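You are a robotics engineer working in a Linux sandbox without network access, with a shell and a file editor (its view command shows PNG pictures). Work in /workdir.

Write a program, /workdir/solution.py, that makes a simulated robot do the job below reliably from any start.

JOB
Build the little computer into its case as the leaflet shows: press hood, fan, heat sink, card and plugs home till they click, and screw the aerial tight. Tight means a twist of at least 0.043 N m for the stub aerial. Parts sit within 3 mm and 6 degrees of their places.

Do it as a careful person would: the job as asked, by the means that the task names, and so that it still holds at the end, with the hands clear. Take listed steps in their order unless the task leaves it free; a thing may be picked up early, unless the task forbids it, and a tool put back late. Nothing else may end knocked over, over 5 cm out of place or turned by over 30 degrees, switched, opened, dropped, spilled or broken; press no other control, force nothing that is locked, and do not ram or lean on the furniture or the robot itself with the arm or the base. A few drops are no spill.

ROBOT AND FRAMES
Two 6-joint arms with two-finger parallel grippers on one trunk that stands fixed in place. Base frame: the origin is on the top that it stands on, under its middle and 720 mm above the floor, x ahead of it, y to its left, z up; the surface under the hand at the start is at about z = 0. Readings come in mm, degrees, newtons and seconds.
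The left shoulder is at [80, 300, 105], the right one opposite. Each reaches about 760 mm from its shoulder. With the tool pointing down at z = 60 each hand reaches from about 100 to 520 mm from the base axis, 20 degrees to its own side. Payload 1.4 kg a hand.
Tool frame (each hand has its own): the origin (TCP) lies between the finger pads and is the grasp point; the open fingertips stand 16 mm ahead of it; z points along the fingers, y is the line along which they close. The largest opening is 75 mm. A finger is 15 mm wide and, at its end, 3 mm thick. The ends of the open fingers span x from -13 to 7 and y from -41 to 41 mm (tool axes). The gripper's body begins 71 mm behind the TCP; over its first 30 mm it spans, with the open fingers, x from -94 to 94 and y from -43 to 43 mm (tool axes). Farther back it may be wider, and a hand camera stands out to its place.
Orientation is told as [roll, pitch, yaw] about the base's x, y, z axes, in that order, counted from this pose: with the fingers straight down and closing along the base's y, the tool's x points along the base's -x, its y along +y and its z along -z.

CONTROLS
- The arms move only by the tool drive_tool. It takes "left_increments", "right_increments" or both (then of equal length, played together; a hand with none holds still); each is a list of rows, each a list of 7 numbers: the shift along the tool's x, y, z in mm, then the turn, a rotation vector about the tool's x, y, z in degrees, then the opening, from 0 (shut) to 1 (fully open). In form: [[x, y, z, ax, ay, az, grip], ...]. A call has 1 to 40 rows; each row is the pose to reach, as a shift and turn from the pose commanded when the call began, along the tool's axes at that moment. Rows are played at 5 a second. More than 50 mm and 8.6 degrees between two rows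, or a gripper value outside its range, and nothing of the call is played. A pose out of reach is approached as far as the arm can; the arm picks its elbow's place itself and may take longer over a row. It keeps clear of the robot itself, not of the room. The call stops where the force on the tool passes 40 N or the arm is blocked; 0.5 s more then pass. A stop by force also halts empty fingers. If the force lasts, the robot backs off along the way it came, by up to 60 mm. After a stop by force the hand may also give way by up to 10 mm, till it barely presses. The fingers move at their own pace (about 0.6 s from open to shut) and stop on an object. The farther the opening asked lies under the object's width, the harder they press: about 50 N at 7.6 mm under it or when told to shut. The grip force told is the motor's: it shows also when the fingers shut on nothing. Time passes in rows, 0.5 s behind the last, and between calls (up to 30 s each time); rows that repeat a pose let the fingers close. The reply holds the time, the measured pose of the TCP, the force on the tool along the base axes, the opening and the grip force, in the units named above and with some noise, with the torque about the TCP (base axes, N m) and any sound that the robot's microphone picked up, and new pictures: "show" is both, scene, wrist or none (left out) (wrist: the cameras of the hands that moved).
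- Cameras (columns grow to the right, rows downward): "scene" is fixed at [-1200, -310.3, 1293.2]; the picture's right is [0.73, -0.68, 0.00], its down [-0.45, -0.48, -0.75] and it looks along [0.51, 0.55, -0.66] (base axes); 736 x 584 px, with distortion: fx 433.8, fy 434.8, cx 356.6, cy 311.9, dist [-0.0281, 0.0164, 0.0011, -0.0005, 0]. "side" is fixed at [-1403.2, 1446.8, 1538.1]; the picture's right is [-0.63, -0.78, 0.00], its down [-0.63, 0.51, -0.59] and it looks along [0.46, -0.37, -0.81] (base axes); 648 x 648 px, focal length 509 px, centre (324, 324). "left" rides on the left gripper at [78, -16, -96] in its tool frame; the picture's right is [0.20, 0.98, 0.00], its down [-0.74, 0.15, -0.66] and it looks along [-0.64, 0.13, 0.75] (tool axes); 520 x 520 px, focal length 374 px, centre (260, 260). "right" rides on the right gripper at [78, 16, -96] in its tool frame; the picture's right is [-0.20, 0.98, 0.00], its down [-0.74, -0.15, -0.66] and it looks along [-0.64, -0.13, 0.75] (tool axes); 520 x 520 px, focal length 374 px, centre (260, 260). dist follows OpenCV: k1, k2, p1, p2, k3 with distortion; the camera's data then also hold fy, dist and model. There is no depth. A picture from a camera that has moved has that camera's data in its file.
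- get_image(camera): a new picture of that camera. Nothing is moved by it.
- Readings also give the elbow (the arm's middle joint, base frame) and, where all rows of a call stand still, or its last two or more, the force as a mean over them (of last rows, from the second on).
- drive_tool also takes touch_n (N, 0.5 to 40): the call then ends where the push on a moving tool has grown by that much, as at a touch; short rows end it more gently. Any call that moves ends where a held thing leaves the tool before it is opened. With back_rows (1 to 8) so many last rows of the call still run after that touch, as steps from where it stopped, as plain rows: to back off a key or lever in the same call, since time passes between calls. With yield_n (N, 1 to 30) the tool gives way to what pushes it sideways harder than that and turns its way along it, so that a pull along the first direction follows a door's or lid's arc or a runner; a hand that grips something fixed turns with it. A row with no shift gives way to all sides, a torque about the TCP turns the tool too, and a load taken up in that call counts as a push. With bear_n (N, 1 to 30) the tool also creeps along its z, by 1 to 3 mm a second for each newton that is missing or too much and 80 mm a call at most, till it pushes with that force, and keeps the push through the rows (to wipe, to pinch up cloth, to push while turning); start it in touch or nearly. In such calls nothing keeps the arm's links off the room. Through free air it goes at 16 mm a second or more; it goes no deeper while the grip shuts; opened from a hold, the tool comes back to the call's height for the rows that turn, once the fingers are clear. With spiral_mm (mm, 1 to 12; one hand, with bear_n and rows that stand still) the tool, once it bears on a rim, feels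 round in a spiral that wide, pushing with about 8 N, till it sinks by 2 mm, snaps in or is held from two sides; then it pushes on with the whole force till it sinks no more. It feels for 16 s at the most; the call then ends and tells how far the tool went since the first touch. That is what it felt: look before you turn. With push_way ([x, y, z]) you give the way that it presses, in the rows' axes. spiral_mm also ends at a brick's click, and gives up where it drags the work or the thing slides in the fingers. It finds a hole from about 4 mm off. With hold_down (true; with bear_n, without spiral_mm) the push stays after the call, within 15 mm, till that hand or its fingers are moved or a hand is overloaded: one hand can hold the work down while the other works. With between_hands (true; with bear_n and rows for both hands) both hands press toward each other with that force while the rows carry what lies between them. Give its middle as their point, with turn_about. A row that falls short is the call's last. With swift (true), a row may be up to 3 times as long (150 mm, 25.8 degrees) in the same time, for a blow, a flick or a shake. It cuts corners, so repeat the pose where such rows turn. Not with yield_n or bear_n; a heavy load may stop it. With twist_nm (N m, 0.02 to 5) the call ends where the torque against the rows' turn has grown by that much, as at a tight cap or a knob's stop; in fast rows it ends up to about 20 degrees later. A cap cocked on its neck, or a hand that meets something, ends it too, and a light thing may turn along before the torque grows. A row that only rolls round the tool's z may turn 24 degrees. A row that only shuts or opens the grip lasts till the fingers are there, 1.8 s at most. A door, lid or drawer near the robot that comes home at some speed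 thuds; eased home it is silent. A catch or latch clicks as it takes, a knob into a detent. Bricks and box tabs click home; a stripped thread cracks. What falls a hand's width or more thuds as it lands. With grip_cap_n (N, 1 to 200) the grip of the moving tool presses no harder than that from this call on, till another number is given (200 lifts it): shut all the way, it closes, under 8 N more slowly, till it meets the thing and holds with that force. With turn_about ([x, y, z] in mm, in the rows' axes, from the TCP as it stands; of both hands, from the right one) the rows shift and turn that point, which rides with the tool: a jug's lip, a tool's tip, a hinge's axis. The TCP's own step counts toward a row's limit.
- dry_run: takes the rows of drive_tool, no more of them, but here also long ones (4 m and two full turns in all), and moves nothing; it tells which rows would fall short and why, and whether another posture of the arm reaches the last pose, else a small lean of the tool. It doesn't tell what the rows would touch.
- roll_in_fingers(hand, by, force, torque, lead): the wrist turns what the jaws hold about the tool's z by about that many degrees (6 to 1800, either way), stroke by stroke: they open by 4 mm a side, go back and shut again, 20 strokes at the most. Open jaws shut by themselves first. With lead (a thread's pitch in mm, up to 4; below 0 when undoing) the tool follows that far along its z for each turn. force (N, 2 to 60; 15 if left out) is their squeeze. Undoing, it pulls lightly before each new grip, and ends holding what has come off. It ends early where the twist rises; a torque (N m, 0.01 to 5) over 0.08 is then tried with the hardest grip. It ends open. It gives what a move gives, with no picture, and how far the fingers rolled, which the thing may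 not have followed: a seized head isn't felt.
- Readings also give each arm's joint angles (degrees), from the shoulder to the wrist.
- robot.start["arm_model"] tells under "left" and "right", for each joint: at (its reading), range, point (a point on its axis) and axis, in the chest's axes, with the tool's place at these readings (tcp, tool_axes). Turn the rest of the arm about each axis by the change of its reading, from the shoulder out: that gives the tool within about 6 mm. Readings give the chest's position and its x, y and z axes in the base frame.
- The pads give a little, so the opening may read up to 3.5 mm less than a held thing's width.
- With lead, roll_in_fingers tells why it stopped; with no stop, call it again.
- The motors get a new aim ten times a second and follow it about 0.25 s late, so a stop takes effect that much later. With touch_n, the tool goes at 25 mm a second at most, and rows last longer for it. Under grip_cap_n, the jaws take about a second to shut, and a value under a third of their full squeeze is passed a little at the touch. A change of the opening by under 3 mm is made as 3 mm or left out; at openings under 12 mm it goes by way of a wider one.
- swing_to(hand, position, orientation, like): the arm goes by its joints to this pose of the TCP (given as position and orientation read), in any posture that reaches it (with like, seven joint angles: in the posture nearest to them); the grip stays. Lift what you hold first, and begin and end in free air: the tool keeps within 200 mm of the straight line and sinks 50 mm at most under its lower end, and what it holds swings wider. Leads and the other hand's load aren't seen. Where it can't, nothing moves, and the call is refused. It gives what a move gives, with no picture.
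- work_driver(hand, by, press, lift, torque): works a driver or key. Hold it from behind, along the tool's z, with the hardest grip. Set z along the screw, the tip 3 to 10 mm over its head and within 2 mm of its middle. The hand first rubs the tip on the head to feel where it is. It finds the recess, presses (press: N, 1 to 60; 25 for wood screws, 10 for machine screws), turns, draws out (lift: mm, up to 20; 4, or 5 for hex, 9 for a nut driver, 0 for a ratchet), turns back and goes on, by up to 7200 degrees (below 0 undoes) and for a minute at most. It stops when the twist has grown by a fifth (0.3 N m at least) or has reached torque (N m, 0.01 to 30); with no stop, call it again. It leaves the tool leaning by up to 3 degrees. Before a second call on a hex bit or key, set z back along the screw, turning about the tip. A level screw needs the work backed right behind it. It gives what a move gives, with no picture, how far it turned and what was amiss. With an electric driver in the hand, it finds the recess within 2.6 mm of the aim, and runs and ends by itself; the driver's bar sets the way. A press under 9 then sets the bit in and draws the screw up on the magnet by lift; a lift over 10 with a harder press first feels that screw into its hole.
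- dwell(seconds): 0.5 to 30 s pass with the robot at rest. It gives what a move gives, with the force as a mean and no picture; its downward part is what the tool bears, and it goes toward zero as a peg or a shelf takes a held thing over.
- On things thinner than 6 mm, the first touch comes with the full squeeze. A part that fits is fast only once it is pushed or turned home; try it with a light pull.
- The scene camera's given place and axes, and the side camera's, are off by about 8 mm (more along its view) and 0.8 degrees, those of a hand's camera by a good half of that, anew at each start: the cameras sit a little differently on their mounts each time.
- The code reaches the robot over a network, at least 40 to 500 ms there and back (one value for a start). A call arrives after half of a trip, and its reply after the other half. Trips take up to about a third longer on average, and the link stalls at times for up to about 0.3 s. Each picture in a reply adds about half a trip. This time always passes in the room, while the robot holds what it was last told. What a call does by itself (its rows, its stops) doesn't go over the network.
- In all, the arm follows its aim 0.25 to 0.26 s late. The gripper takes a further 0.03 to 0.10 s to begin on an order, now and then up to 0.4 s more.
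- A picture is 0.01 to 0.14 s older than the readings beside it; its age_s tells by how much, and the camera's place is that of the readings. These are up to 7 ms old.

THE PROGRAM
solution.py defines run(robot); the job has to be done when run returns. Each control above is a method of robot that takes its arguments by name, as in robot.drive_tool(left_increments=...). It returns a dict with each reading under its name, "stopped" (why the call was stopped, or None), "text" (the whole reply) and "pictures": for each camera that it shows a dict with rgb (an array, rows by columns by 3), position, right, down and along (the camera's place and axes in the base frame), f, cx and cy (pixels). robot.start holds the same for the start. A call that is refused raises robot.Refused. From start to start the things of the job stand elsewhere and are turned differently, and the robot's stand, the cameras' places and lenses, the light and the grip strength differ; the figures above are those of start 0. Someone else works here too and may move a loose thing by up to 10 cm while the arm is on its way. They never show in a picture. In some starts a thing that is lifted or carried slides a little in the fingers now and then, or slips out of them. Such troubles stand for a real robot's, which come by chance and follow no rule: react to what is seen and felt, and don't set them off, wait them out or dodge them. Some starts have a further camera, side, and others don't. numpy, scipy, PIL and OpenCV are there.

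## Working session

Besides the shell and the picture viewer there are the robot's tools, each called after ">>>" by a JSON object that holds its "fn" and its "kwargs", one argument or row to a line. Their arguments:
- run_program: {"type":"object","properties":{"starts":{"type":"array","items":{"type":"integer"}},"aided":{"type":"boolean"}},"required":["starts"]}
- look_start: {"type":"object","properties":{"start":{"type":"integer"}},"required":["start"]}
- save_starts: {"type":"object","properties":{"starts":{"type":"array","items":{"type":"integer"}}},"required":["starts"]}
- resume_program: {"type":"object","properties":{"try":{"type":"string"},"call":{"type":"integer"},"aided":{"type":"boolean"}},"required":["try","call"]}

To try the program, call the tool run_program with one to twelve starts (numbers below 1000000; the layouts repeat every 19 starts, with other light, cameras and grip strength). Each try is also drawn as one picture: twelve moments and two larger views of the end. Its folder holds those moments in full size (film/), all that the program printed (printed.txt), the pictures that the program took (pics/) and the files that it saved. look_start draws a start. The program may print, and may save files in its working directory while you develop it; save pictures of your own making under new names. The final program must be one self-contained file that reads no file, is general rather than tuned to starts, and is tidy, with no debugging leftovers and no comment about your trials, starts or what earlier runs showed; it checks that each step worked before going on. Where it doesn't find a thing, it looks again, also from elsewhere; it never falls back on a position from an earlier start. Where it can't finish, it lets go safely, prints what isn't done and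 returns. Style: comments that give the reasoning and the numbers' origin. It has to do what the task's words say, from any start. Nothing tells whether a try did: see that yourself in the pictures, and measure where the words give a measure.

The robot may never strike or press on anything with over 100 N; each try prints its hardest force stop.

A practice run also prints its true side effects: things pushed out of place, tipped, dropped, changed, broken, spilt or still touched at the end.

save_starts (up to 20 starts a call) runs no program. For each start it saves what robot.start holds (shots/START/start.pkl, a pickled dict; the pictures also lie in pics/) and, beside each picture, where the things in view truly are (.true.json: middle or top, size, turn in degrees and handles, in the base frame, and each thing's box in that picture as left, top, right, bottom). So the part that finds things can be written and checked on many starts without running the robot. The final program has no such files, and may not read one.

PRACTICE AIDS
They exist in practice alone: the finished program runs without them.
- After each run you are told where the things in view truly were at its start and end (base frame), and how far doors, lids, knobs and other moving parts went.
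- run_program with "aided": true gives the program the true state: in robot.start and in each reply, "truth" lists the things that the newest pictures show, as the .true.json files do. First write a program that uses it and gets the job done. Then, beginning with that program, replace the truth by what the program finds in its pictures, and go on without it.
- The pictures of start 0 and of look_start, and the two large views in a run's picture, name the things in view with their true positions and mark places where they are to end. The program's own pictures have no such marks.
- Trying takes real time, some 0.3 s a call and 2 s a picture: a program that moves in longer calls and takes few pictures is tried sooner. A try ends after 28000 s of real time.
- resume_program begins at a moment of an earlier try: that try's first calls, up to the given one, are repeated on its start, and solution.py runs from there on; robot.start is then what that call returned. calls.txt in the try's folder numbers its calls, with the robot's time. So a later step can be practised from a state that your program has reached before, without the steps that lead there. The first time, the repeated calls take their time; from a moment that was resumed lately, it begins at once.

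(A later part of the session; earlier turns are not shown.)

View /tmp/a.png

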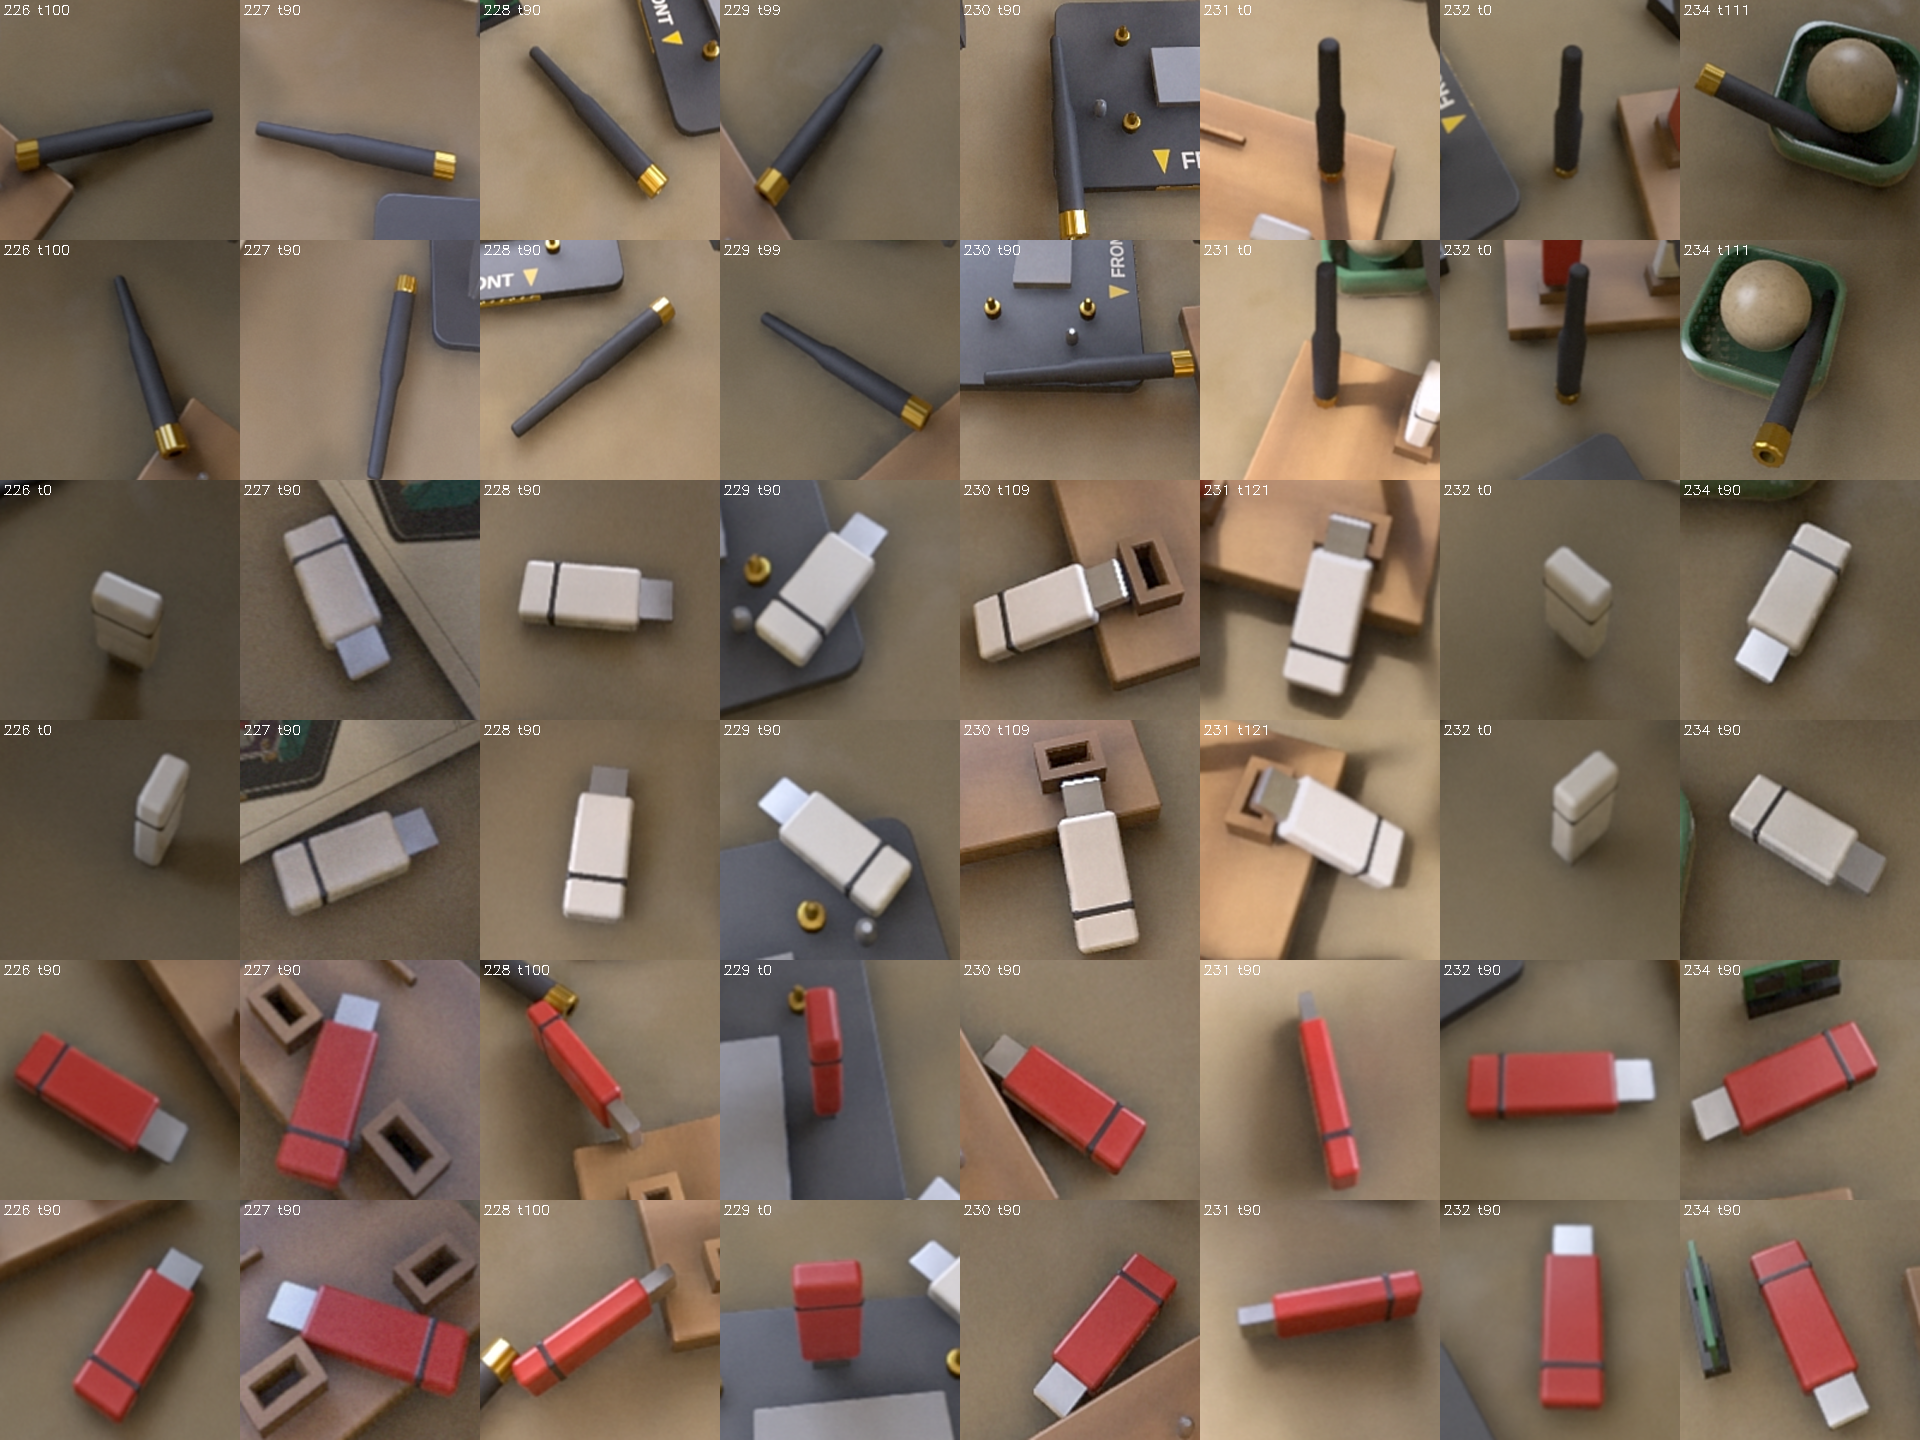

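View /tmp/b.png

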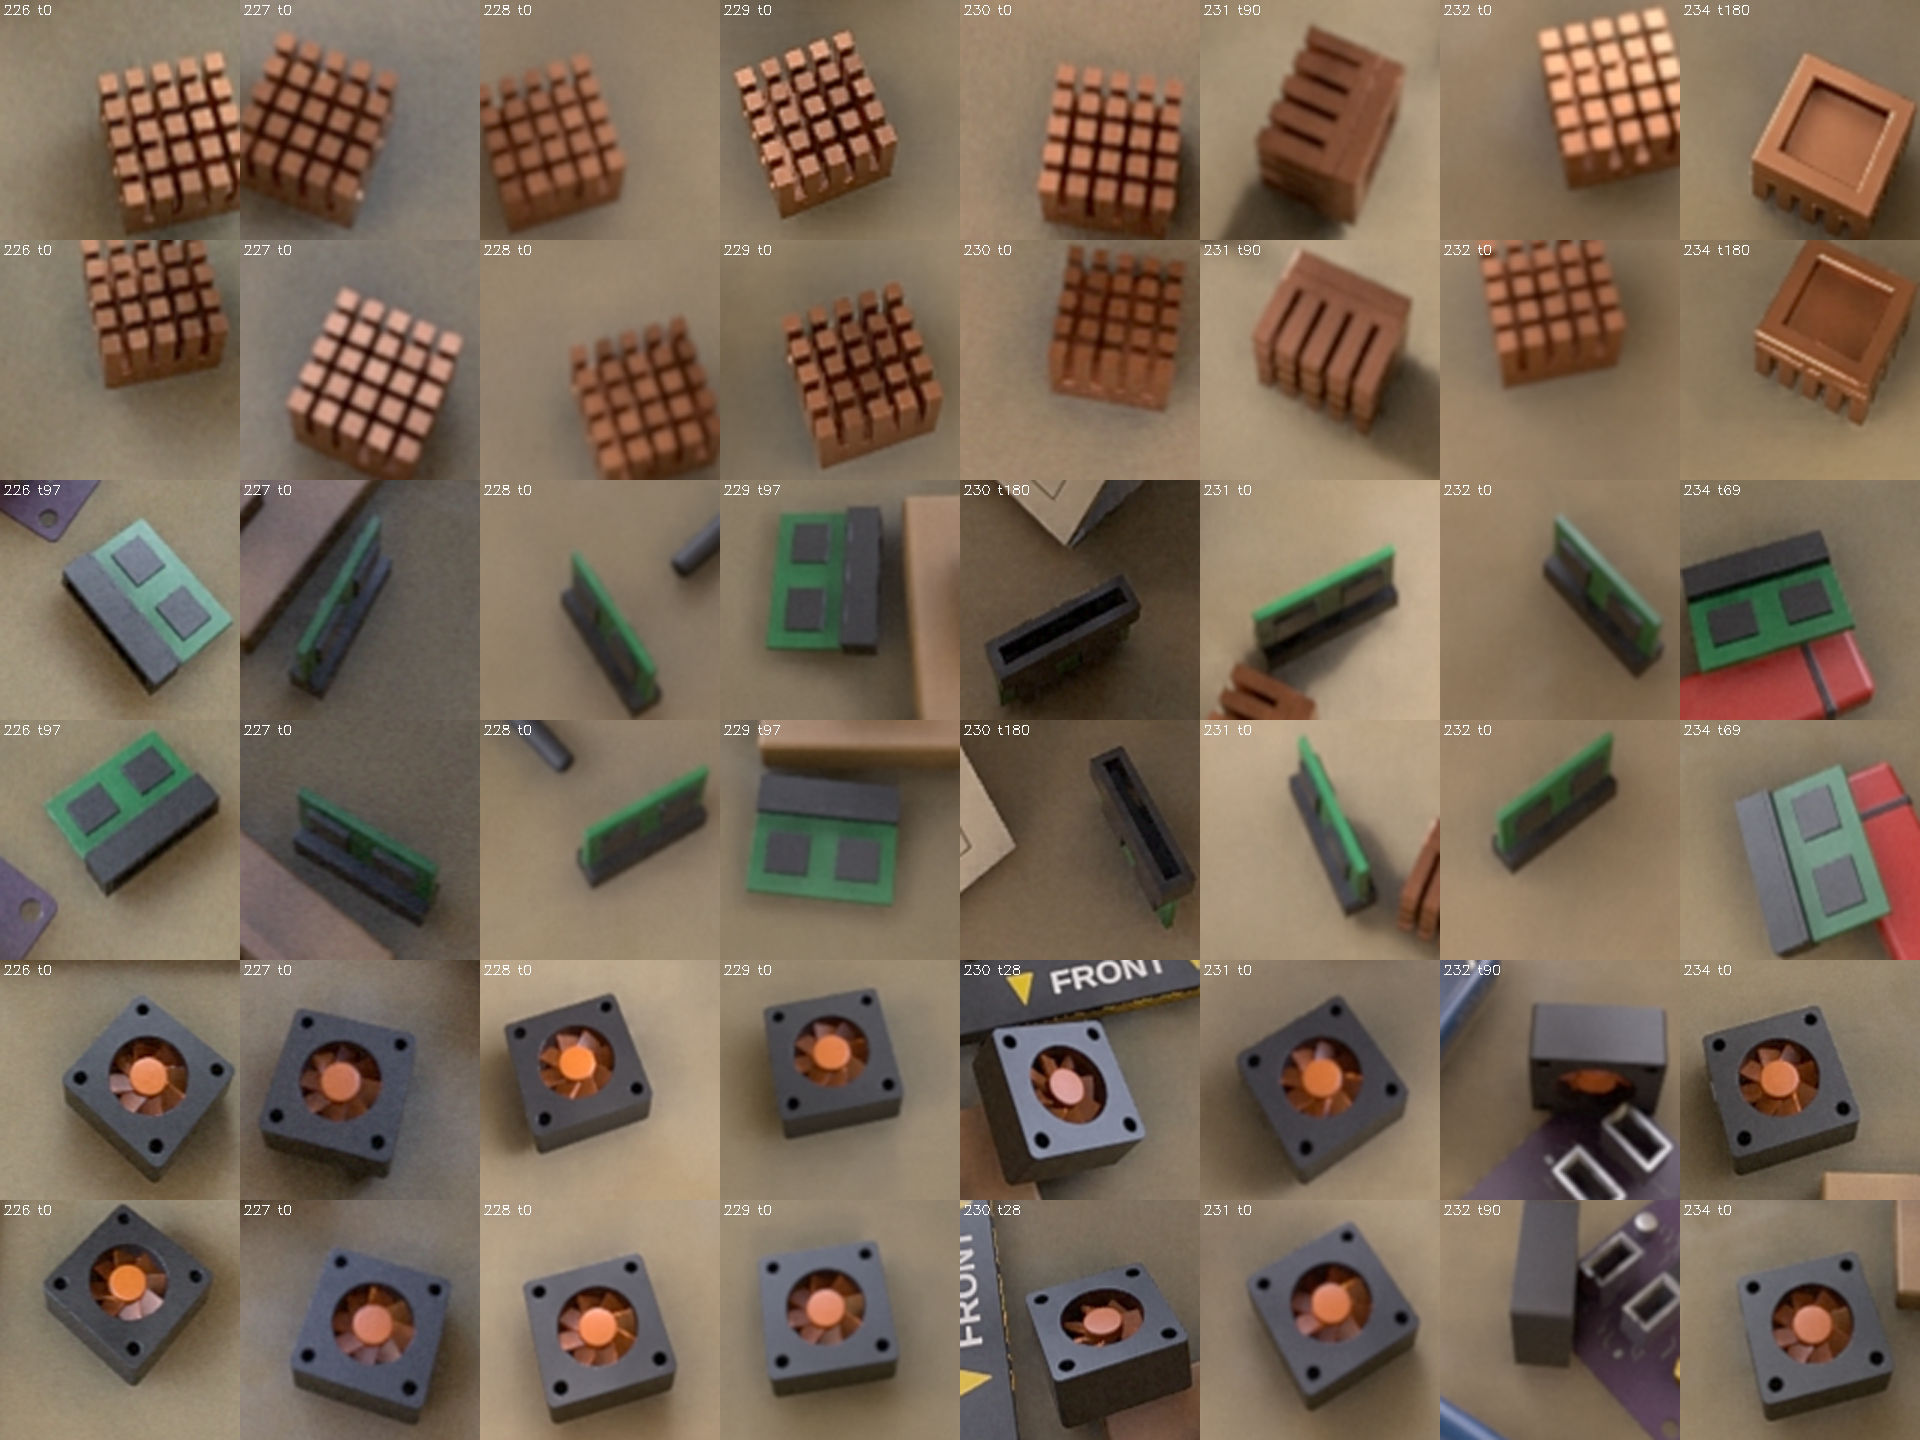

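```bash
cd /workdir; ls; wc -l src/*
```

```text
dev
pics
runs
shots
solution.py
src
start0
   101 src/p0_head.py
   229 src/p1_shapes.py
   196 src/p2_vision.py
   323 src/p3_arm.py
   324 src/p4_cell.py
   179 src/p5_find.py
   175 src/p6_plan.py
   415 src/p7_job.py
  1942 total
Run 016: built-in spiral (3 mm, 8 N) does not move the part at all (friction). Misses land flat: fan 5.0, card 5.1, aerial ~6.2, plugs ~10. Radial drift in straight descents = J3/J4 out of step + slip after contact -> final descent by shoulder (J2) alone.
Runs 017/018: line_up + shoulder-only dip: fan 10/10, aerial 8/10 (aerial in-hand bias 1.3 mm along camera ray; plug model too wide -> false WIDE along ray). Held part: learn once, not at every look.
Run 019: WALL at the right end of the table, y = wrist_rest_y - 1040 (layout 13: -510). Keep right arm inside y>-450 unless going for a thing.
```

```bash
cd /workdir; cat src/p0_head.py src/p1_shapes.py
```

```text
"""Build the little computer into its case, in the leaflet's order.

The arms' readings are off by millimetres and degrees, far more than the parts' chamfers allow.
So everything is done by sight: edge models of the parts are fitted to the hand cameras' pictures,
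and one Kalman filter turns these fits into the places of the parts and the errors of the arms.
A part is lined up over its place in one picture with that place, pressed home, and looked at again.
Lengths are in mm and angles in degrees throughout.
"""
import functools
import itertools
from dataclasses import dataclass

import cv2
import numpy as np
from scipy.optimize import nnls

cv2.setNumThreads(1)


class Trouble(Exception):
    """A step that did not work; the message says what was seen or felt."""


class Slid(Trouble):
    """A part has turned in the fingers, so the plan for it no longer holds."""


class Missing(Trouble):
    """A thing is not where it was, and has to be looked for."""


# ---------------------------------------------------------------------------------------------
# Rigid motions, as 4 x 4 matrices. A small one is also a 6-vector: shift, then rotation vector.

def pose(shift=(0, 0, 0), turn=(0, 0, 0)):
    m = np.eye(4)
    m[:3, :3] = cv2.Rodrigues(np.radians(np.array(turn, float)))[0]
    m[:3, 3] = shift
    return m


def frame(axes, origin):
    """A pose from axes (as columns) that were told with rounding."""
    u, _, v = np.linalg.svd(axes)
    m = pose(origin)
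    m[:3, :3] = u @ v
    return m


def flat(x=0.0, y=0.0, z=0.0, yaw=0.0):
    return pose((x, y, z), (0, 0, yaw))


def inv(m):
    out = np.eye(4)
    out[:3, :3] = m[:3, :3].T
    out[:3, 3] = -m[:3, :3].T @ m[:3, 3]
    return out


def step(d):
    return pose(d[:3], d[3:])


def diff(a, b):
    """The 6-vector d, in the axes of a, with a @ step(d) = b."""
    m = inv(a) @ b
    return np.concatenate([m[:3, 3], np.degrees(cv2.Rodrigues(m[:3, :3])[0].ravel())])


def adjoint(m):
    """Carries a small motion from the frame m into the frame that m is given in."""
    out = np.zeros((6, 6))
    out[:3, :3] = out[3:, 3:] = m[:3, :3]
    out[:3, 3:] = np.radians(np.cross(m[:3, 3], m[:3, :3].T).T)
    return out


def carry(m, points):
    return points @ m[:3, :3].T + m[:3, 3]


def norm(v):
    return np.linalg.norm(v, axis=-1)


def unit(v):
    return v / np.maximum(norm(v), 1e-12)[..., None]


def wrap(angle):
    return (angle + 180) % 360 - 180


def raised(tool, rise, slant=False):
    """The tool so much higher: straight over where it is, or with slant back along its fingers."""
    return pose(rise * tool[:3, 2] / min(tool[2, 2], -0.5) if slant else (0, 0, rise)) @ tool


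DOWN = pose(turn=(0, 180, 0))  # the tool at roll, pitch and yaw 0
WIDEST = 75.0  # the opening at grip 1


# ---------------------------------------------------------------------------------------------
# Shapes: edges to look for, and convex solids that hide edges and stand in the hand's way.

CORNERS = ((1, 1), (-1, 1), (-1, -1), (1, -1))


def oblong(width, depth, radius=0.0):
    """A rectangle's outline, anticlockwise, with rounded corners if there is a radius."""
    if not radius:
        return np.multiply(CORNERS, (width / 2, depth / 2))
    arcs = np.pi / 2 * (np.arange(4)[:, None] + np.linspace(0, 1, 4))
    centres = oblong(width - 2 * radius, depth - 2 * radius)[:, None]
    return (centres + radius * np.stack([np.cos(arcs), np.sin(arcs)], -1)).reshape(-1, 2)


def circle(diameter, sides=16, turn=0.0):
    angles = np.radians(turn + 360 * np.arange(sides) / sides)
    return diameter / 2 * np.c_[np.cos(angles), np.sin(angles)]


def level(outline, at, z):
    return np.c_[outline + at, np.full(len(outline), z)]


class Shape:
    def __init__(self):
        self.edges, self.solids = [], []

    def edge(self, start, end, face, other_face, weight=1.0):
        columns = np.broadcast_arrays(*map(np.atleast_2d, (start, end, face, other_face)))
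        self.edges.append(np.c_[np.hstack(columns), np.full(len(columns[0]), weight)])

    def hull(self, rings, foot=True, solid=True, edges=True, hollow=False, weight=1.0):
        """A convex body through a stack of rings, or with hollow a hole of that form."""
        after = [np.roll(ring, -1, 0) for ring in rings]
        sides = [unit(np.cross(after[i + 1] - rings[i], rings[i + 1] - after[i])) for i in range(len(rings) - 1)]
        bottom, top = (unit(np.cross(rings[i], after[i]).sum(0)) for i in (0, -1))
        faces = [-bottom] + [-side if hollow else side for side in sides] + [top]
        if edges:
            for i in range(0 if foot else 1, len(rings)):
                self.edge(rings[i], after[i], faces[i], faces[i + 1], weight)
        if edges and not hollow:
            for low, high, side in zip(rings, rings[1:], sides):
                self.edge(low, high, side, np.roll(side, 1, 0), weight)
        if solid and not hollow:
            points, normals = np.concatenate(rings), np.concatenate(sides + [[-bottom, top]])
            middle = (points.max(0) + points.min(0)) / 2
            self.solids.append((normals, (points @ normals.T).max(0), middle, norm(points - middle).max()))
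        return self

    def loft(self, at, levels, **how):
        return self.hull([level(outline, at, z) for z, outline in levels], **how)

    def prism(self, at, outline, low, high, **how):
        return self.loft(at, [(low, outline), (high, outline)], **how)

    def turned(self, at, profile, **how):
        return self.loft(at, [(z, circle(diameter)) for z, diameter in profile], **how)

    def mark(self, at, outline, z, weight=1.0):
        """An outline that shows on a level face: print, or the mouth of a hole."""
        ring = level(outline, at, z)
        self.edge(ring, np.roll(ring, -1, 0), (0, 0, 1), (0, 0, 0), weight)
        return self

    def done(self, spacing=1.0):
        """Cuts the edges into samples."""
        edges = np.concatenate(self.edges)
        lengths = norm(edges[:, 3:6] - edges[:, :3])
        counts = np.maximum(np.round(lengths / spacing), 1).astype(int)
        part = np.concatenate([(np.arange(n) + 0.5) / n for n in counts])
        start, end, self.face, self.other_face, weight = np.split(np.repeat(edges, counts, 0), [3, 6, 9, 12], 1)
        self.points, self.way = start + (end - start) * part[:, None], unit(end - start)
        self.length, self.weight = np.repeat(lengths / counts, counts), weight[:, 0]
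        # A crease of 45 degrees or more shows by itself, a softer one only on the outline.
        self.sharp = (self.face * self.other_face).sum(1) < 0.72
        self.low, self.high = self.points.min(0), self.points.max(0)
        self.middle, self.radius = (self.low + self.high) / 2, norm(self.high - self.low) / 2
        # One sample for each 4 mm cube is enough to tell how near two shapes come.
        self.sparse = self.points[np.unique(np.round(self.points / 4), axis=0, return_index=True)[1]]
        return self

    def hides(self, eye, points, grow=-0.08):
        """Which of the points lie behind or inside a solid, seen from the eye."""
        hidden = np.zeros(len(points), bool)
        rays = points - eye
        ranges = norm(rays)
        for normals, offsets, middle, radius in self.solids:
            along = rays @ (middle - eye) / ranges
            near = ((middle - eye) ** 2).sum() - along ** 2 < (radius + 1 + grow) ** 2
            k = np.flatnonzero(near & ~hidden & (along - radius < ranges))
            if len(k):
                rate = rays[k] @ normals.T + 1e-12
                cut = (offsets + grow - normals @ eye) / rate
                hidden[k] = np.where(rate < 0, cut, 0).max(1) < np.minimum(np.where(rate > 0, cut, 1).min(1), 1)
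        return hidden

    def distance(self, points, most):
        """How near the points come to a solid (never too much), counted up to most."""
        for normals, offsets, middle, radius in self.solids:
            near = points[norm(points - middle) < radius + most]
            if len(near):
                most = min(most, (near @ normals.T - offsets).max(1).min())
        return most


def gap(a, at_a, b, at_b, most):
    """The room between two placed shapes, counted up to most."""
    b_in_a = inv(at_a) @ at_b
    if norm(carry(b_in_a, b.middle) - a.middle) > a.radius + b.radius + most:
        return most
    return b.distance(carry(inv(b_in_a), a.sparse), a.distance(carry(b_in_a, b.sparse), most))


# The sizes below were measured in close pictures from several sides, to about 0.1 mm. Each part's
# origin is under its middle; put together, all have the base's axes, with its FRONT mark at -y.

def base_shape():
    s = Shape().prism((0, 0), oblong(149.1, 99.6, 7.4), 2.7, 10)
    s.prism((3.4, 0), oblong(57, 30), 10, 15.9, foot=False)
    for a, b in CORNERS:
        s.turned((39 * a, 23.5 * b), [(10, 7.8), (15.9, 7.8)])
        s.turned((39 * a, 23.5 * b), [(15.9, 3.9), (21.2, 3.9), (23, 1.7)], foot=False)
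    for a in (1, -1):
        s.turned((53 * a, 16 * a), [(10, 6), (15.6, 6), (19, 2.6)])
        s.mark((26.3 * a, 0), np.array([[0, -45.7], [4, -35], [-4, -35]]), 10, weight=2)
    return s.done()


def board_shape():
    s = Shape().prism((0, 0), oblong(88, 56, 2.1), 0, 1.9)
    for a, b in CORNERS:
        s.mark((39 * a, 23.5 * b), circle(5), 1.9)
    s.loft((-18, -8), [(1.9, oblong(13.8, 13.8)), (4.8, oblong(13.8, 13.8)), (6, oblong(12.2, 12.2))])
    s.loft((-14, 19), [(1.9, oblong(27.9, 3.3)), (7, oblong(27.9, 3.3)), (8, oblong(27, 1.6))])
    for y in (0, -17):
        s.prism((22.05, y), oblong(16, 8.7), 1.9, 15.3)
    s.prism((26, 18), circle(8.8, 6, 30), 1.9, 8.7)
    s.turned((26, 18), [(8.7, 5), (15.2, 5), (16.9, 3.1)], foot=False)
    s.turned((3.1, -20.9), [(1.9, 5.8), (9.6, 5.8)])
    s.prism((-39.9, 0), oblong(7.7, 9.8), 1.9, 5.4)
    s.prism((3.9, -2.1), oblong(8.2, 11.8), 1.9, 3.2, foot=False)
    return s.done()


def sink_shape():
    """A plate with 25 fins; the inner ones stand in each other's shade, and show only their tops."""
    s = Shape().prism((0, 0), oblong(22, 22), 0, 6, weight=0).mark((0, 0), oblong(22, 22), 0)
    for at in itertools.product(4.8 * np.arange(-2, 3), repeat=2):
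        s.prism(at, oblong(3, 3), 6, 18, foot=False, edges=max(np.abs(at)) > 9, weight=0.5).mark(at, oblong(3, 3), 18, 0.5)
    return s.done()


def card_shape():
    s = Shape().prism((0, 0), oblong(33, 7.9), 0, 8).prism((0, 0), oblong(33, 2), 8, 24.8)
    for x in (-8.1, 8.1):
        s.prism((x, 0), oblong(9.9, 4.7), 11.9, 20.8)
    return s.done(0.7)


def hood_shape():
    s = Shape().prism((0, 0), oblong(117.7, 58.7, 3), 35.2, 37.8, solid=False)
    s.prism((24, 0), oblong(28, 51), 35.2, 37.8, hollow=True)
    for at, size in (((-24, 0), (68, 58.7)), ((48, 0), (20, 58.7)), ((24, 27.4), (30, 3.8)), ((24, -27.4), (30, 3.8))):
        s.prism(at, oblong(*size), 35.2, 37.8, edges=False)  # the roof round the window
    s.mark((-18, -8), circle(25, 32), 37.8)
    for a, b in CORNERS:
        s.turned((-18 + 13 * a, -8 + 13 * b), [(37.8, 2.9), (43, 2.9), (43.8, 1.4)])
    for a in (1, -1):
        s.prism((57.2 * a, 0), oblong(3.6, 58.2), 9.5, 35.2, foot=False)
        s.prism((53.1 * a, 0), oblong(12, 58.5), 0, 9.5)
    return s.done()


def fan_shape():
    s = Shape().prism((0, 0), oblong(34, 34, 2), 0, 14.9, solid=False)
    s.prism((0, 0), oblong(34, 34, 2), 0, 13.4, edges=False)
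    for a, b in CORNERS:
        s.mark((13 * a, 13 * b), circle(3.8), 14.9)
    return s.mark((0, 0), circle(21.5, 32), 14.9).mark((0, 0), circle(9.9, 24), 13.5).done()


def aerial_shape():
    s = Shape().turned((0, 0), [(0, 10.6), (8, 10.6)])
    for profile in ([(8, 10.8), (50.6, 10.8)], [(50.6, 10.8), (57, 7.8)], [(57, 7.8), (90, 6.3), (92, 4.4)]):
        s.turned((0, 0), profile, foot=False)
    return s.done()


def plug_shape(height):
    """A metal end, a body with edges rounded by 2 mm, and a dark band that stands a little proud."""
    arc = [(2 * np.sin(a), oblong(14 + 4 * np.cos(a), 4.35 + 4 * np.cos(a), 2 * np.cos(a) + 0.05)) for a in np.radians([0, 30, 60, 90])]
    s = Shape().prism((0, 0), oblong(12, 4.5), 0, 10.6, weight=0.5)
    s.loft((0, 0), [(12.5 - z, outline) for z, outline in arc[::-1]] + [(height - 2 + z, outline) for z, outline in arc])
    return s.prism((0, 0), oblong(18.4, 8.75, 2), height - 11.2, height - 9.6, solid=False, weight=0.6).done()


def holder_shape():
    s = Shape().prism((0, 0), oblong(110, 80), 0, 11.8)
    for x in (-28, 28):
        s.prism((x, -20), oblong(21.7, 14.3), 11.8, 22)
    return s.done()


@functools.lru_cache(40)
def hand_shape(opening):
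    """The fingers at this opening, with their carriages and the gripper's body behind them."""
    def section(z, side):
        back = (16 - z) / 72
        inner, outer = 3.6 * back - 0.35, np.interp(-z, [-16, 11, 56], [2.84, 7.3, 25.3])
        front, rear = 4.8 + 1.24 * back, -7.8 - 62.6 * back
        ring = np.array([[front, inner, z], [front, outer, z], [rear, inner + 2, z], [rear, inner, z]])
        ring[:, 1] = side * (ring[:, 1] + opening / 2)
        return ring[::side]

    s = Shape()
    for side in (1, -1):
        s.hull([section(-11, side), section(16, side)], foot=False)
        s.hull([section(-56, side), section(-11, side)], edges=False)
        low, high = section(-50, side), section(-11, side)
        faces = unit(np.cross(np.roll(high, -1, 0) - low, high - np.roll(low, -1, 0)))
        s.edge(low, high, faces, np.roll(faces, 1, 0))
    # Weight 0: these only hide things and take up room. The body's size is the data sheet's.
    s.prism((-39, 0), oblong(110, opening + 76), -75, -54, weight=0)
    s.prism((-39, 0), oblong(110, 100), -190, -75, weight=0)
    s.prism((78, 0), oblong(40, 70), -125, -73, solid=False, weight=0)
    return s.done(1.5)
```

```bash
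cd /workdir; cat src/p2_vision.py
```

```text
# ---------------------------------------------------------------------------------------------
# Pictures: fitting a shape's edges to those that a picture shows.

class Lens:
    def __init__(self, picture):
        self.focal, self.size = picture["f"], np.array(picture["rgb"].shape[1::-1])
        self.centre = np.array([picture["cx"], picture["cy"]]) - 0.5

    def project(self, points):
        return self.focal * points[..., :2] / points[..., 2:] + self.centre

    def inside(self, points, margin=3):
        pixels = self.project(points)
        return (points[..., 2] > 20) & ((pixels > margin) & (pixels < self.size - 1 - margin)).all(-1)

    @staticmethod
    def sample(image, pixels, how=cv2.INTER_LINEAR):
        pixels = pixels.astype(np.float32)
        return cv2.remap(image, pixels[..., 0], pixels[..., 1], how, borderMode=cv2.BORDER_REPLICATE)


class Picture(Lens):
    FAINT = 0.06  # the contrast, as a part of the brightness for each pixel, of an edge that counts half

    def __init__(self, picture):
        super().__init__(picture)
        self.rgb = picture["rgb"]  #D
        self.image = cv2.GaussianBlur(picture["rgb"].astype(np.float32) / 255, (0, 0), 0.6)
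        self.gx, self.gy = (cv2.Scharr(self.image, cv2.CV_32F, *way) / 32 for way in ((1, 0), (0, 1)))
        self.light = self.image.mean(2) + 0.08
        self.maps, self.colours = None, {}

    def tint(self):
        """The logarithms of red to green, of blue to green and of brightness, less the table's,
        which takes out the camera's colour cast. The table is the commonest colour near its tan."""
        logs = np.log(self.image + 0.03)
        tint = np.dstack([logs[..., 0] - logs[..., 1], logs[..., 2] - logs[..., 1], logs.mean(2)])
        some, table = tint[::4, ::4].reshape(-1, 3), np.array([0.16, -0.26, 0])
        for width in (0.12, 0.08, 0.05, 0.05):
            table = np.average(some, 0, np.exp(-0.5 * (norm((some - table)[:, :2]) / width) ** 2) + 1e-12)
        return tint - table.astype(np.float32)

    def likeness(self, colour):
        """How like the colour each pixel is, or one within two pixels of it (0 to 1)."""
        if colour not in self.colours:
            mean, spread = np.array(colour, np.float32)
            self.colours[colour] = cv2.dilate(np.exp(-0.5 * (((self.tint - mean) / spread) ** 2).sum(2)), np.ones((4, 4)))
        return self.colours[colour]

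    def bare(self):
        """Where the picture shows nothing but table: roughly its colour, in light or shade, and no
        edge. The leaflets' paper is like that too, but only in patches under 60 pixels wide."""
        plain = np.hypot(norm(self.gx), norm(self.gy)) < self.FAINT * self.light
        tan = norm((cv2.blur(self.tint, (3, 3))[..., :2] - (0.04, -0.04)) / (0.16, 0.17)) < 1
        mask = cv2.morphologyEx(np.uint8(plain & tan), cv2.MORPH_OPEN, np.ones((7, 7)))
        patches = cv2.connectedComponents(mask)[1]
        return np.uint8(np.isin(patches, patches[cv2.distanceTransform(np.pad(mask, 1), cv2.DIST_L2, 3)[1:-1, 1:-1] > 30]))

    def visible(self, shape, at, others):
        """The edge samples in view, for a shape at this pose to the camera and the others round it."""
        eye = inv(at)[:3, 3]
        to_eye = unit(eye - shape.points)
        a, b = (to_eye * shape.face).sum(1), (to_eye * shape.other_face).sum(1)
        k = np.flatnonzero(np.where(shape.sharp, np.maximum(a, b) > 0.06, a * b < 0) & (shape.weight > 0))
        k = k[self.inside(carry(at, shape.points[k]))]
        k = k[~shape.hides(eye, shape.points[k])]
        for other, other_at, grow in others:
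            back = inv(other_at)
            k = k[~other.hides(back[:3, 3], carry(back @ at, shape.points[k]), grow)]
        return k

    def lines(self, shape, at, k):
        """For these samples: place to the camera, pixel, normal in the picture, and weight in pixels."""
        points = carry(at, shape.points[k])
        pixels = self.project(points)
        along = 10 * (self.project(points + 0.1 * shape.way[k] @ at[:3, :3].T) - pixels)
        return points, pixels, unit(along)[:, ::-1] * (-1, 1), norm(along) * shape.length[k] * shape.weight[k]

    def shown(self, shape, at, others):
        """The length of the edges in view, in pixels."""
        return self.lines(shape, at, self.visible(shape, at, others))[3].sum()

    def match(self, pixels, normals, spread):
        """How far along each normal the likeliest edge lies, and how sure it is (0 to 1)."""
        reach = np.ceil(2.2 * spread + 1)
        offsets = np.arange(-reach, reach + 0.01, 0.5)
        at = pixels[:, None] + offsets[:, None] * normals[:, None]
        gx, gy = (self.sample(g, at, cv2.INTER_CUBIC) for g in (self.gx, self.gy))
        nx, ny = normals.T[..., None, None]
        across, along = norm(gx * nx + gy * ny), norm(gy * nx - gx * ny)[:, 1:-1]
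        a, b, c = across[:, :-2], across[:, 1:-1], across[:, 2:]
        peaks = offsets[1:-1] + 0.25 * np.clip((a - c) / np.minimum(a - 2 * b + c, -1e-9), -1, 1)
        contrast = np.maximum(b - 1.2 * along, 0) / self.sample(self.light, at)[:, 1:-1]
        sure = ((b >= a) & (b > c)) * contrast ** 2 / (contrast ** 2 + self.FAINT ** 2)
        merit = sure * (1 + 1.5 * np.minimum(contrast, 0.5)) * np.exp(-0.5 * (peaks / spread) ** 2)
        best = np.arange(len(merit)), merit.argmax(1)
        return peaks[best], sure[best]

    def slopes(self, points, normals, at):
        """How each sample moves along its normal, in pixels, for a small motion of the shape."""
        g = np.c_[normals, -(normals * points[:, :2]).sum(1) / points[:, 2]] * (self.focal / points[:, 2:])
        return np.c_[g @ at[:3, :3], np.radians(np.cross(points - at[:3, 3], g) @ at[:3, :3])]

    def fit(self, shape, at, prior, cov, others, spreads=(3, 2, 1.4, 1, 1, 0.8)):
        """Pulls the shape onto the picture's edges, within ever narrower bands (pixels)."""
        stiffness = np.linalg.inv(cov)
        for i, spread in enumerate(spreads):
            if i % 3 == 0:
                k = self.visible(shape, at, others)
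            if len(k) < 20:
                return NO_FIT
            points, pixels, normals, weight = self.lines(shape, at, k)
            miss, sure = self.match(pixels, normals, spread)
            slopes, pull, d = self.slopes(points, normals, at), stiffness @ diff(at, prior), np.zeros(6)
            for _ in range(3):
                # Blur ties neighbouring pixels together: three of them count as one measurement.
                w = sure * weight / 3 / ((spread / 2) ** 2 + (miss - slopes @ d) ** 2)
                info = slopes.T @ (slopes * w[:, None])
                d = np.linalg.solve(info + stiffness, slopes.T @ (w * miss) + pull)
            at = at @ step(d)
        miss = miss - slopes @ d
        score = np.average(sure * np.exp(-0.5 * (miss / 0.7) ** 2), weights=weight)
        return Fit(at, float(score), float(weight.sum()), info, slopes.T @ (w * miss))

    def edge_maps(self):
        """For each of 12 directions, how much nearer an edge of it lies than is usual thereabouts."""
        if self.maps is None:
            xx, xy, yy = ((a * b).sum(2) for a, b in ((self.gx, self.gx), (self.gx, self.gy), (self.gy, self.gy)))
            power = np.hypot(xx - yy, 2 * xy)
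            sure = power / (power + (1.3 * self.FAINT * self.light) ** 2)
            heading = np.arctan2(2 * xy, xx - yy)
            self.maps = []
            for angle in np.arange(12) * np.pi / 6:
                m = sure * np.maximum(3 * np.cos(heading - np.float32(angle)) - 2, 0)
                m = cv2.GaussianBlur(cv2.dilate(m, np.ones((2, 2))), (0, 0), 1.0)
                self.maps.append(m - 0.7 * cv2.blur(m, (15, 15)))
        return self.maps

    def slide(self, shape, at, cov, k, reach, samples=150):
        """The best match of the edge samples k within reach pixels, and the likeliest pose that gives it."""
        k = k[self.inside(carry(at, shape.points[k]))]
        if len(k) < 20:
            return 0.0, at
        points, pixels, normals, weight = self.lines(shape, at, k)
        picks = np.searchsorted(np.cumsum(weight), (np.arange(samples) + 0.5) / samples * weight.sum())
        ways = np.round(np.arctan2(normals[picks, 1], normals[picks, 0]) * 12 / np.pi).astype(int) % 12
        maps, votes = self.edge_maps(), np.zeros((2 * reach + 1, 2 * reach + 1), np.float32)
        for (u, v), way in zip(np.round(pixels[picks] + 0.5).astype(int), ways):
            top, left = max(reach - v, 0), max(reach - u, 0)
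            patch = maps[way][v - reach + top:v + reach + 1, u - reach + left:u + reach + 1]
            votes[top:top + patch.shape[0], left:left + patch.shape[1]] += patch
        shift = np.array(np.unravel_index(votes.argmax(), votes.shape))[::-1] - reach
        middle = carry(inv(at), points[picks].mean(0))
        goal = self.project(carry(at, middle)) + shift
        for _ in range(3):
            point = carry(at, middle)
            slopes = self.slopes(np.array([point, point]), np.eye(2), at)
            at = at @ step(cov @ slopes.T @ np.linalg.solve(slopes @ cov @ slopes.T, goal - self.project(point)))
        return float(votes.max()) / samples, at

    def search(self, shape, at, cov, others, keep=3):
        """Fits a shape that may be further off than fit reaches: up to 2.5 deviations of cov."""
        points = carry(at, shape.sparse)
        points = points[self.inside(points)]
        if len(points) < 5:
            return NO_FIT
        root = np.linalg.cholesky(cov)
        moves = np.stack([self.slopes(points, np.tile(way, (len(points), 1)), at) @ root for way in np.eye(2)], 1)
        reach = int(np.clip(3 * np.linalg.norm(moves.mean(0), 2), 4, 70))
        # Sliding covers any shift in the picture. What is left over (mostly turn and size) is
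        # tried in steps of 2.5 pixels or more, along the two ways in which it is largest.
        _, sizes, ways = np.linalg.svd((moves - moves.mean(0)).reshape(-1, 6) / np.sqrt(len(points)), False)
        counts = np.minimum(np.floor(sizes[:2] + 0.2), (5, 2))
        strides = 2.5 / np.maximum(counts + 0.5, 1)
        k = self.visible(shape, at, others)
        slid = [self.slide(shape, at @ step(root @ ((mix * strides) @ ways[:2])), cov, k, reach)
                for mix in itertools.product(*(np.arange(-n, n + 1) for n in counts))]
        slid.sort(key=lambda found: -found[0])
        widest = max(3.0, 2.5 * sizes[2], *(strides * sizes[:2]))
        spreads = np.geomspace(widest, 0.8, 4 + round(3 * np.log(widest)))
        return max((self.fit(shape, start, at, cov, others, spreads) for _, start in slid[:keep]), key=lambda fit: fit.score)


@dataclass
class Fit:
    at: np.ndarray    # the shape's pose to the camera
    score: float      # the part of its visible edges that the picture bears out
    pixels: float     # the length of these edges
    info: np.ndarray  # what the picture alone tells of the pose (inverse covariance) ...
    pull: np.ndarray  # ... and where it would move it (times info)


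NO_FIT = Fit(np.eye(4), 0.0, 0.0, np.zeros((6, 6)), np.zeros(6))
```

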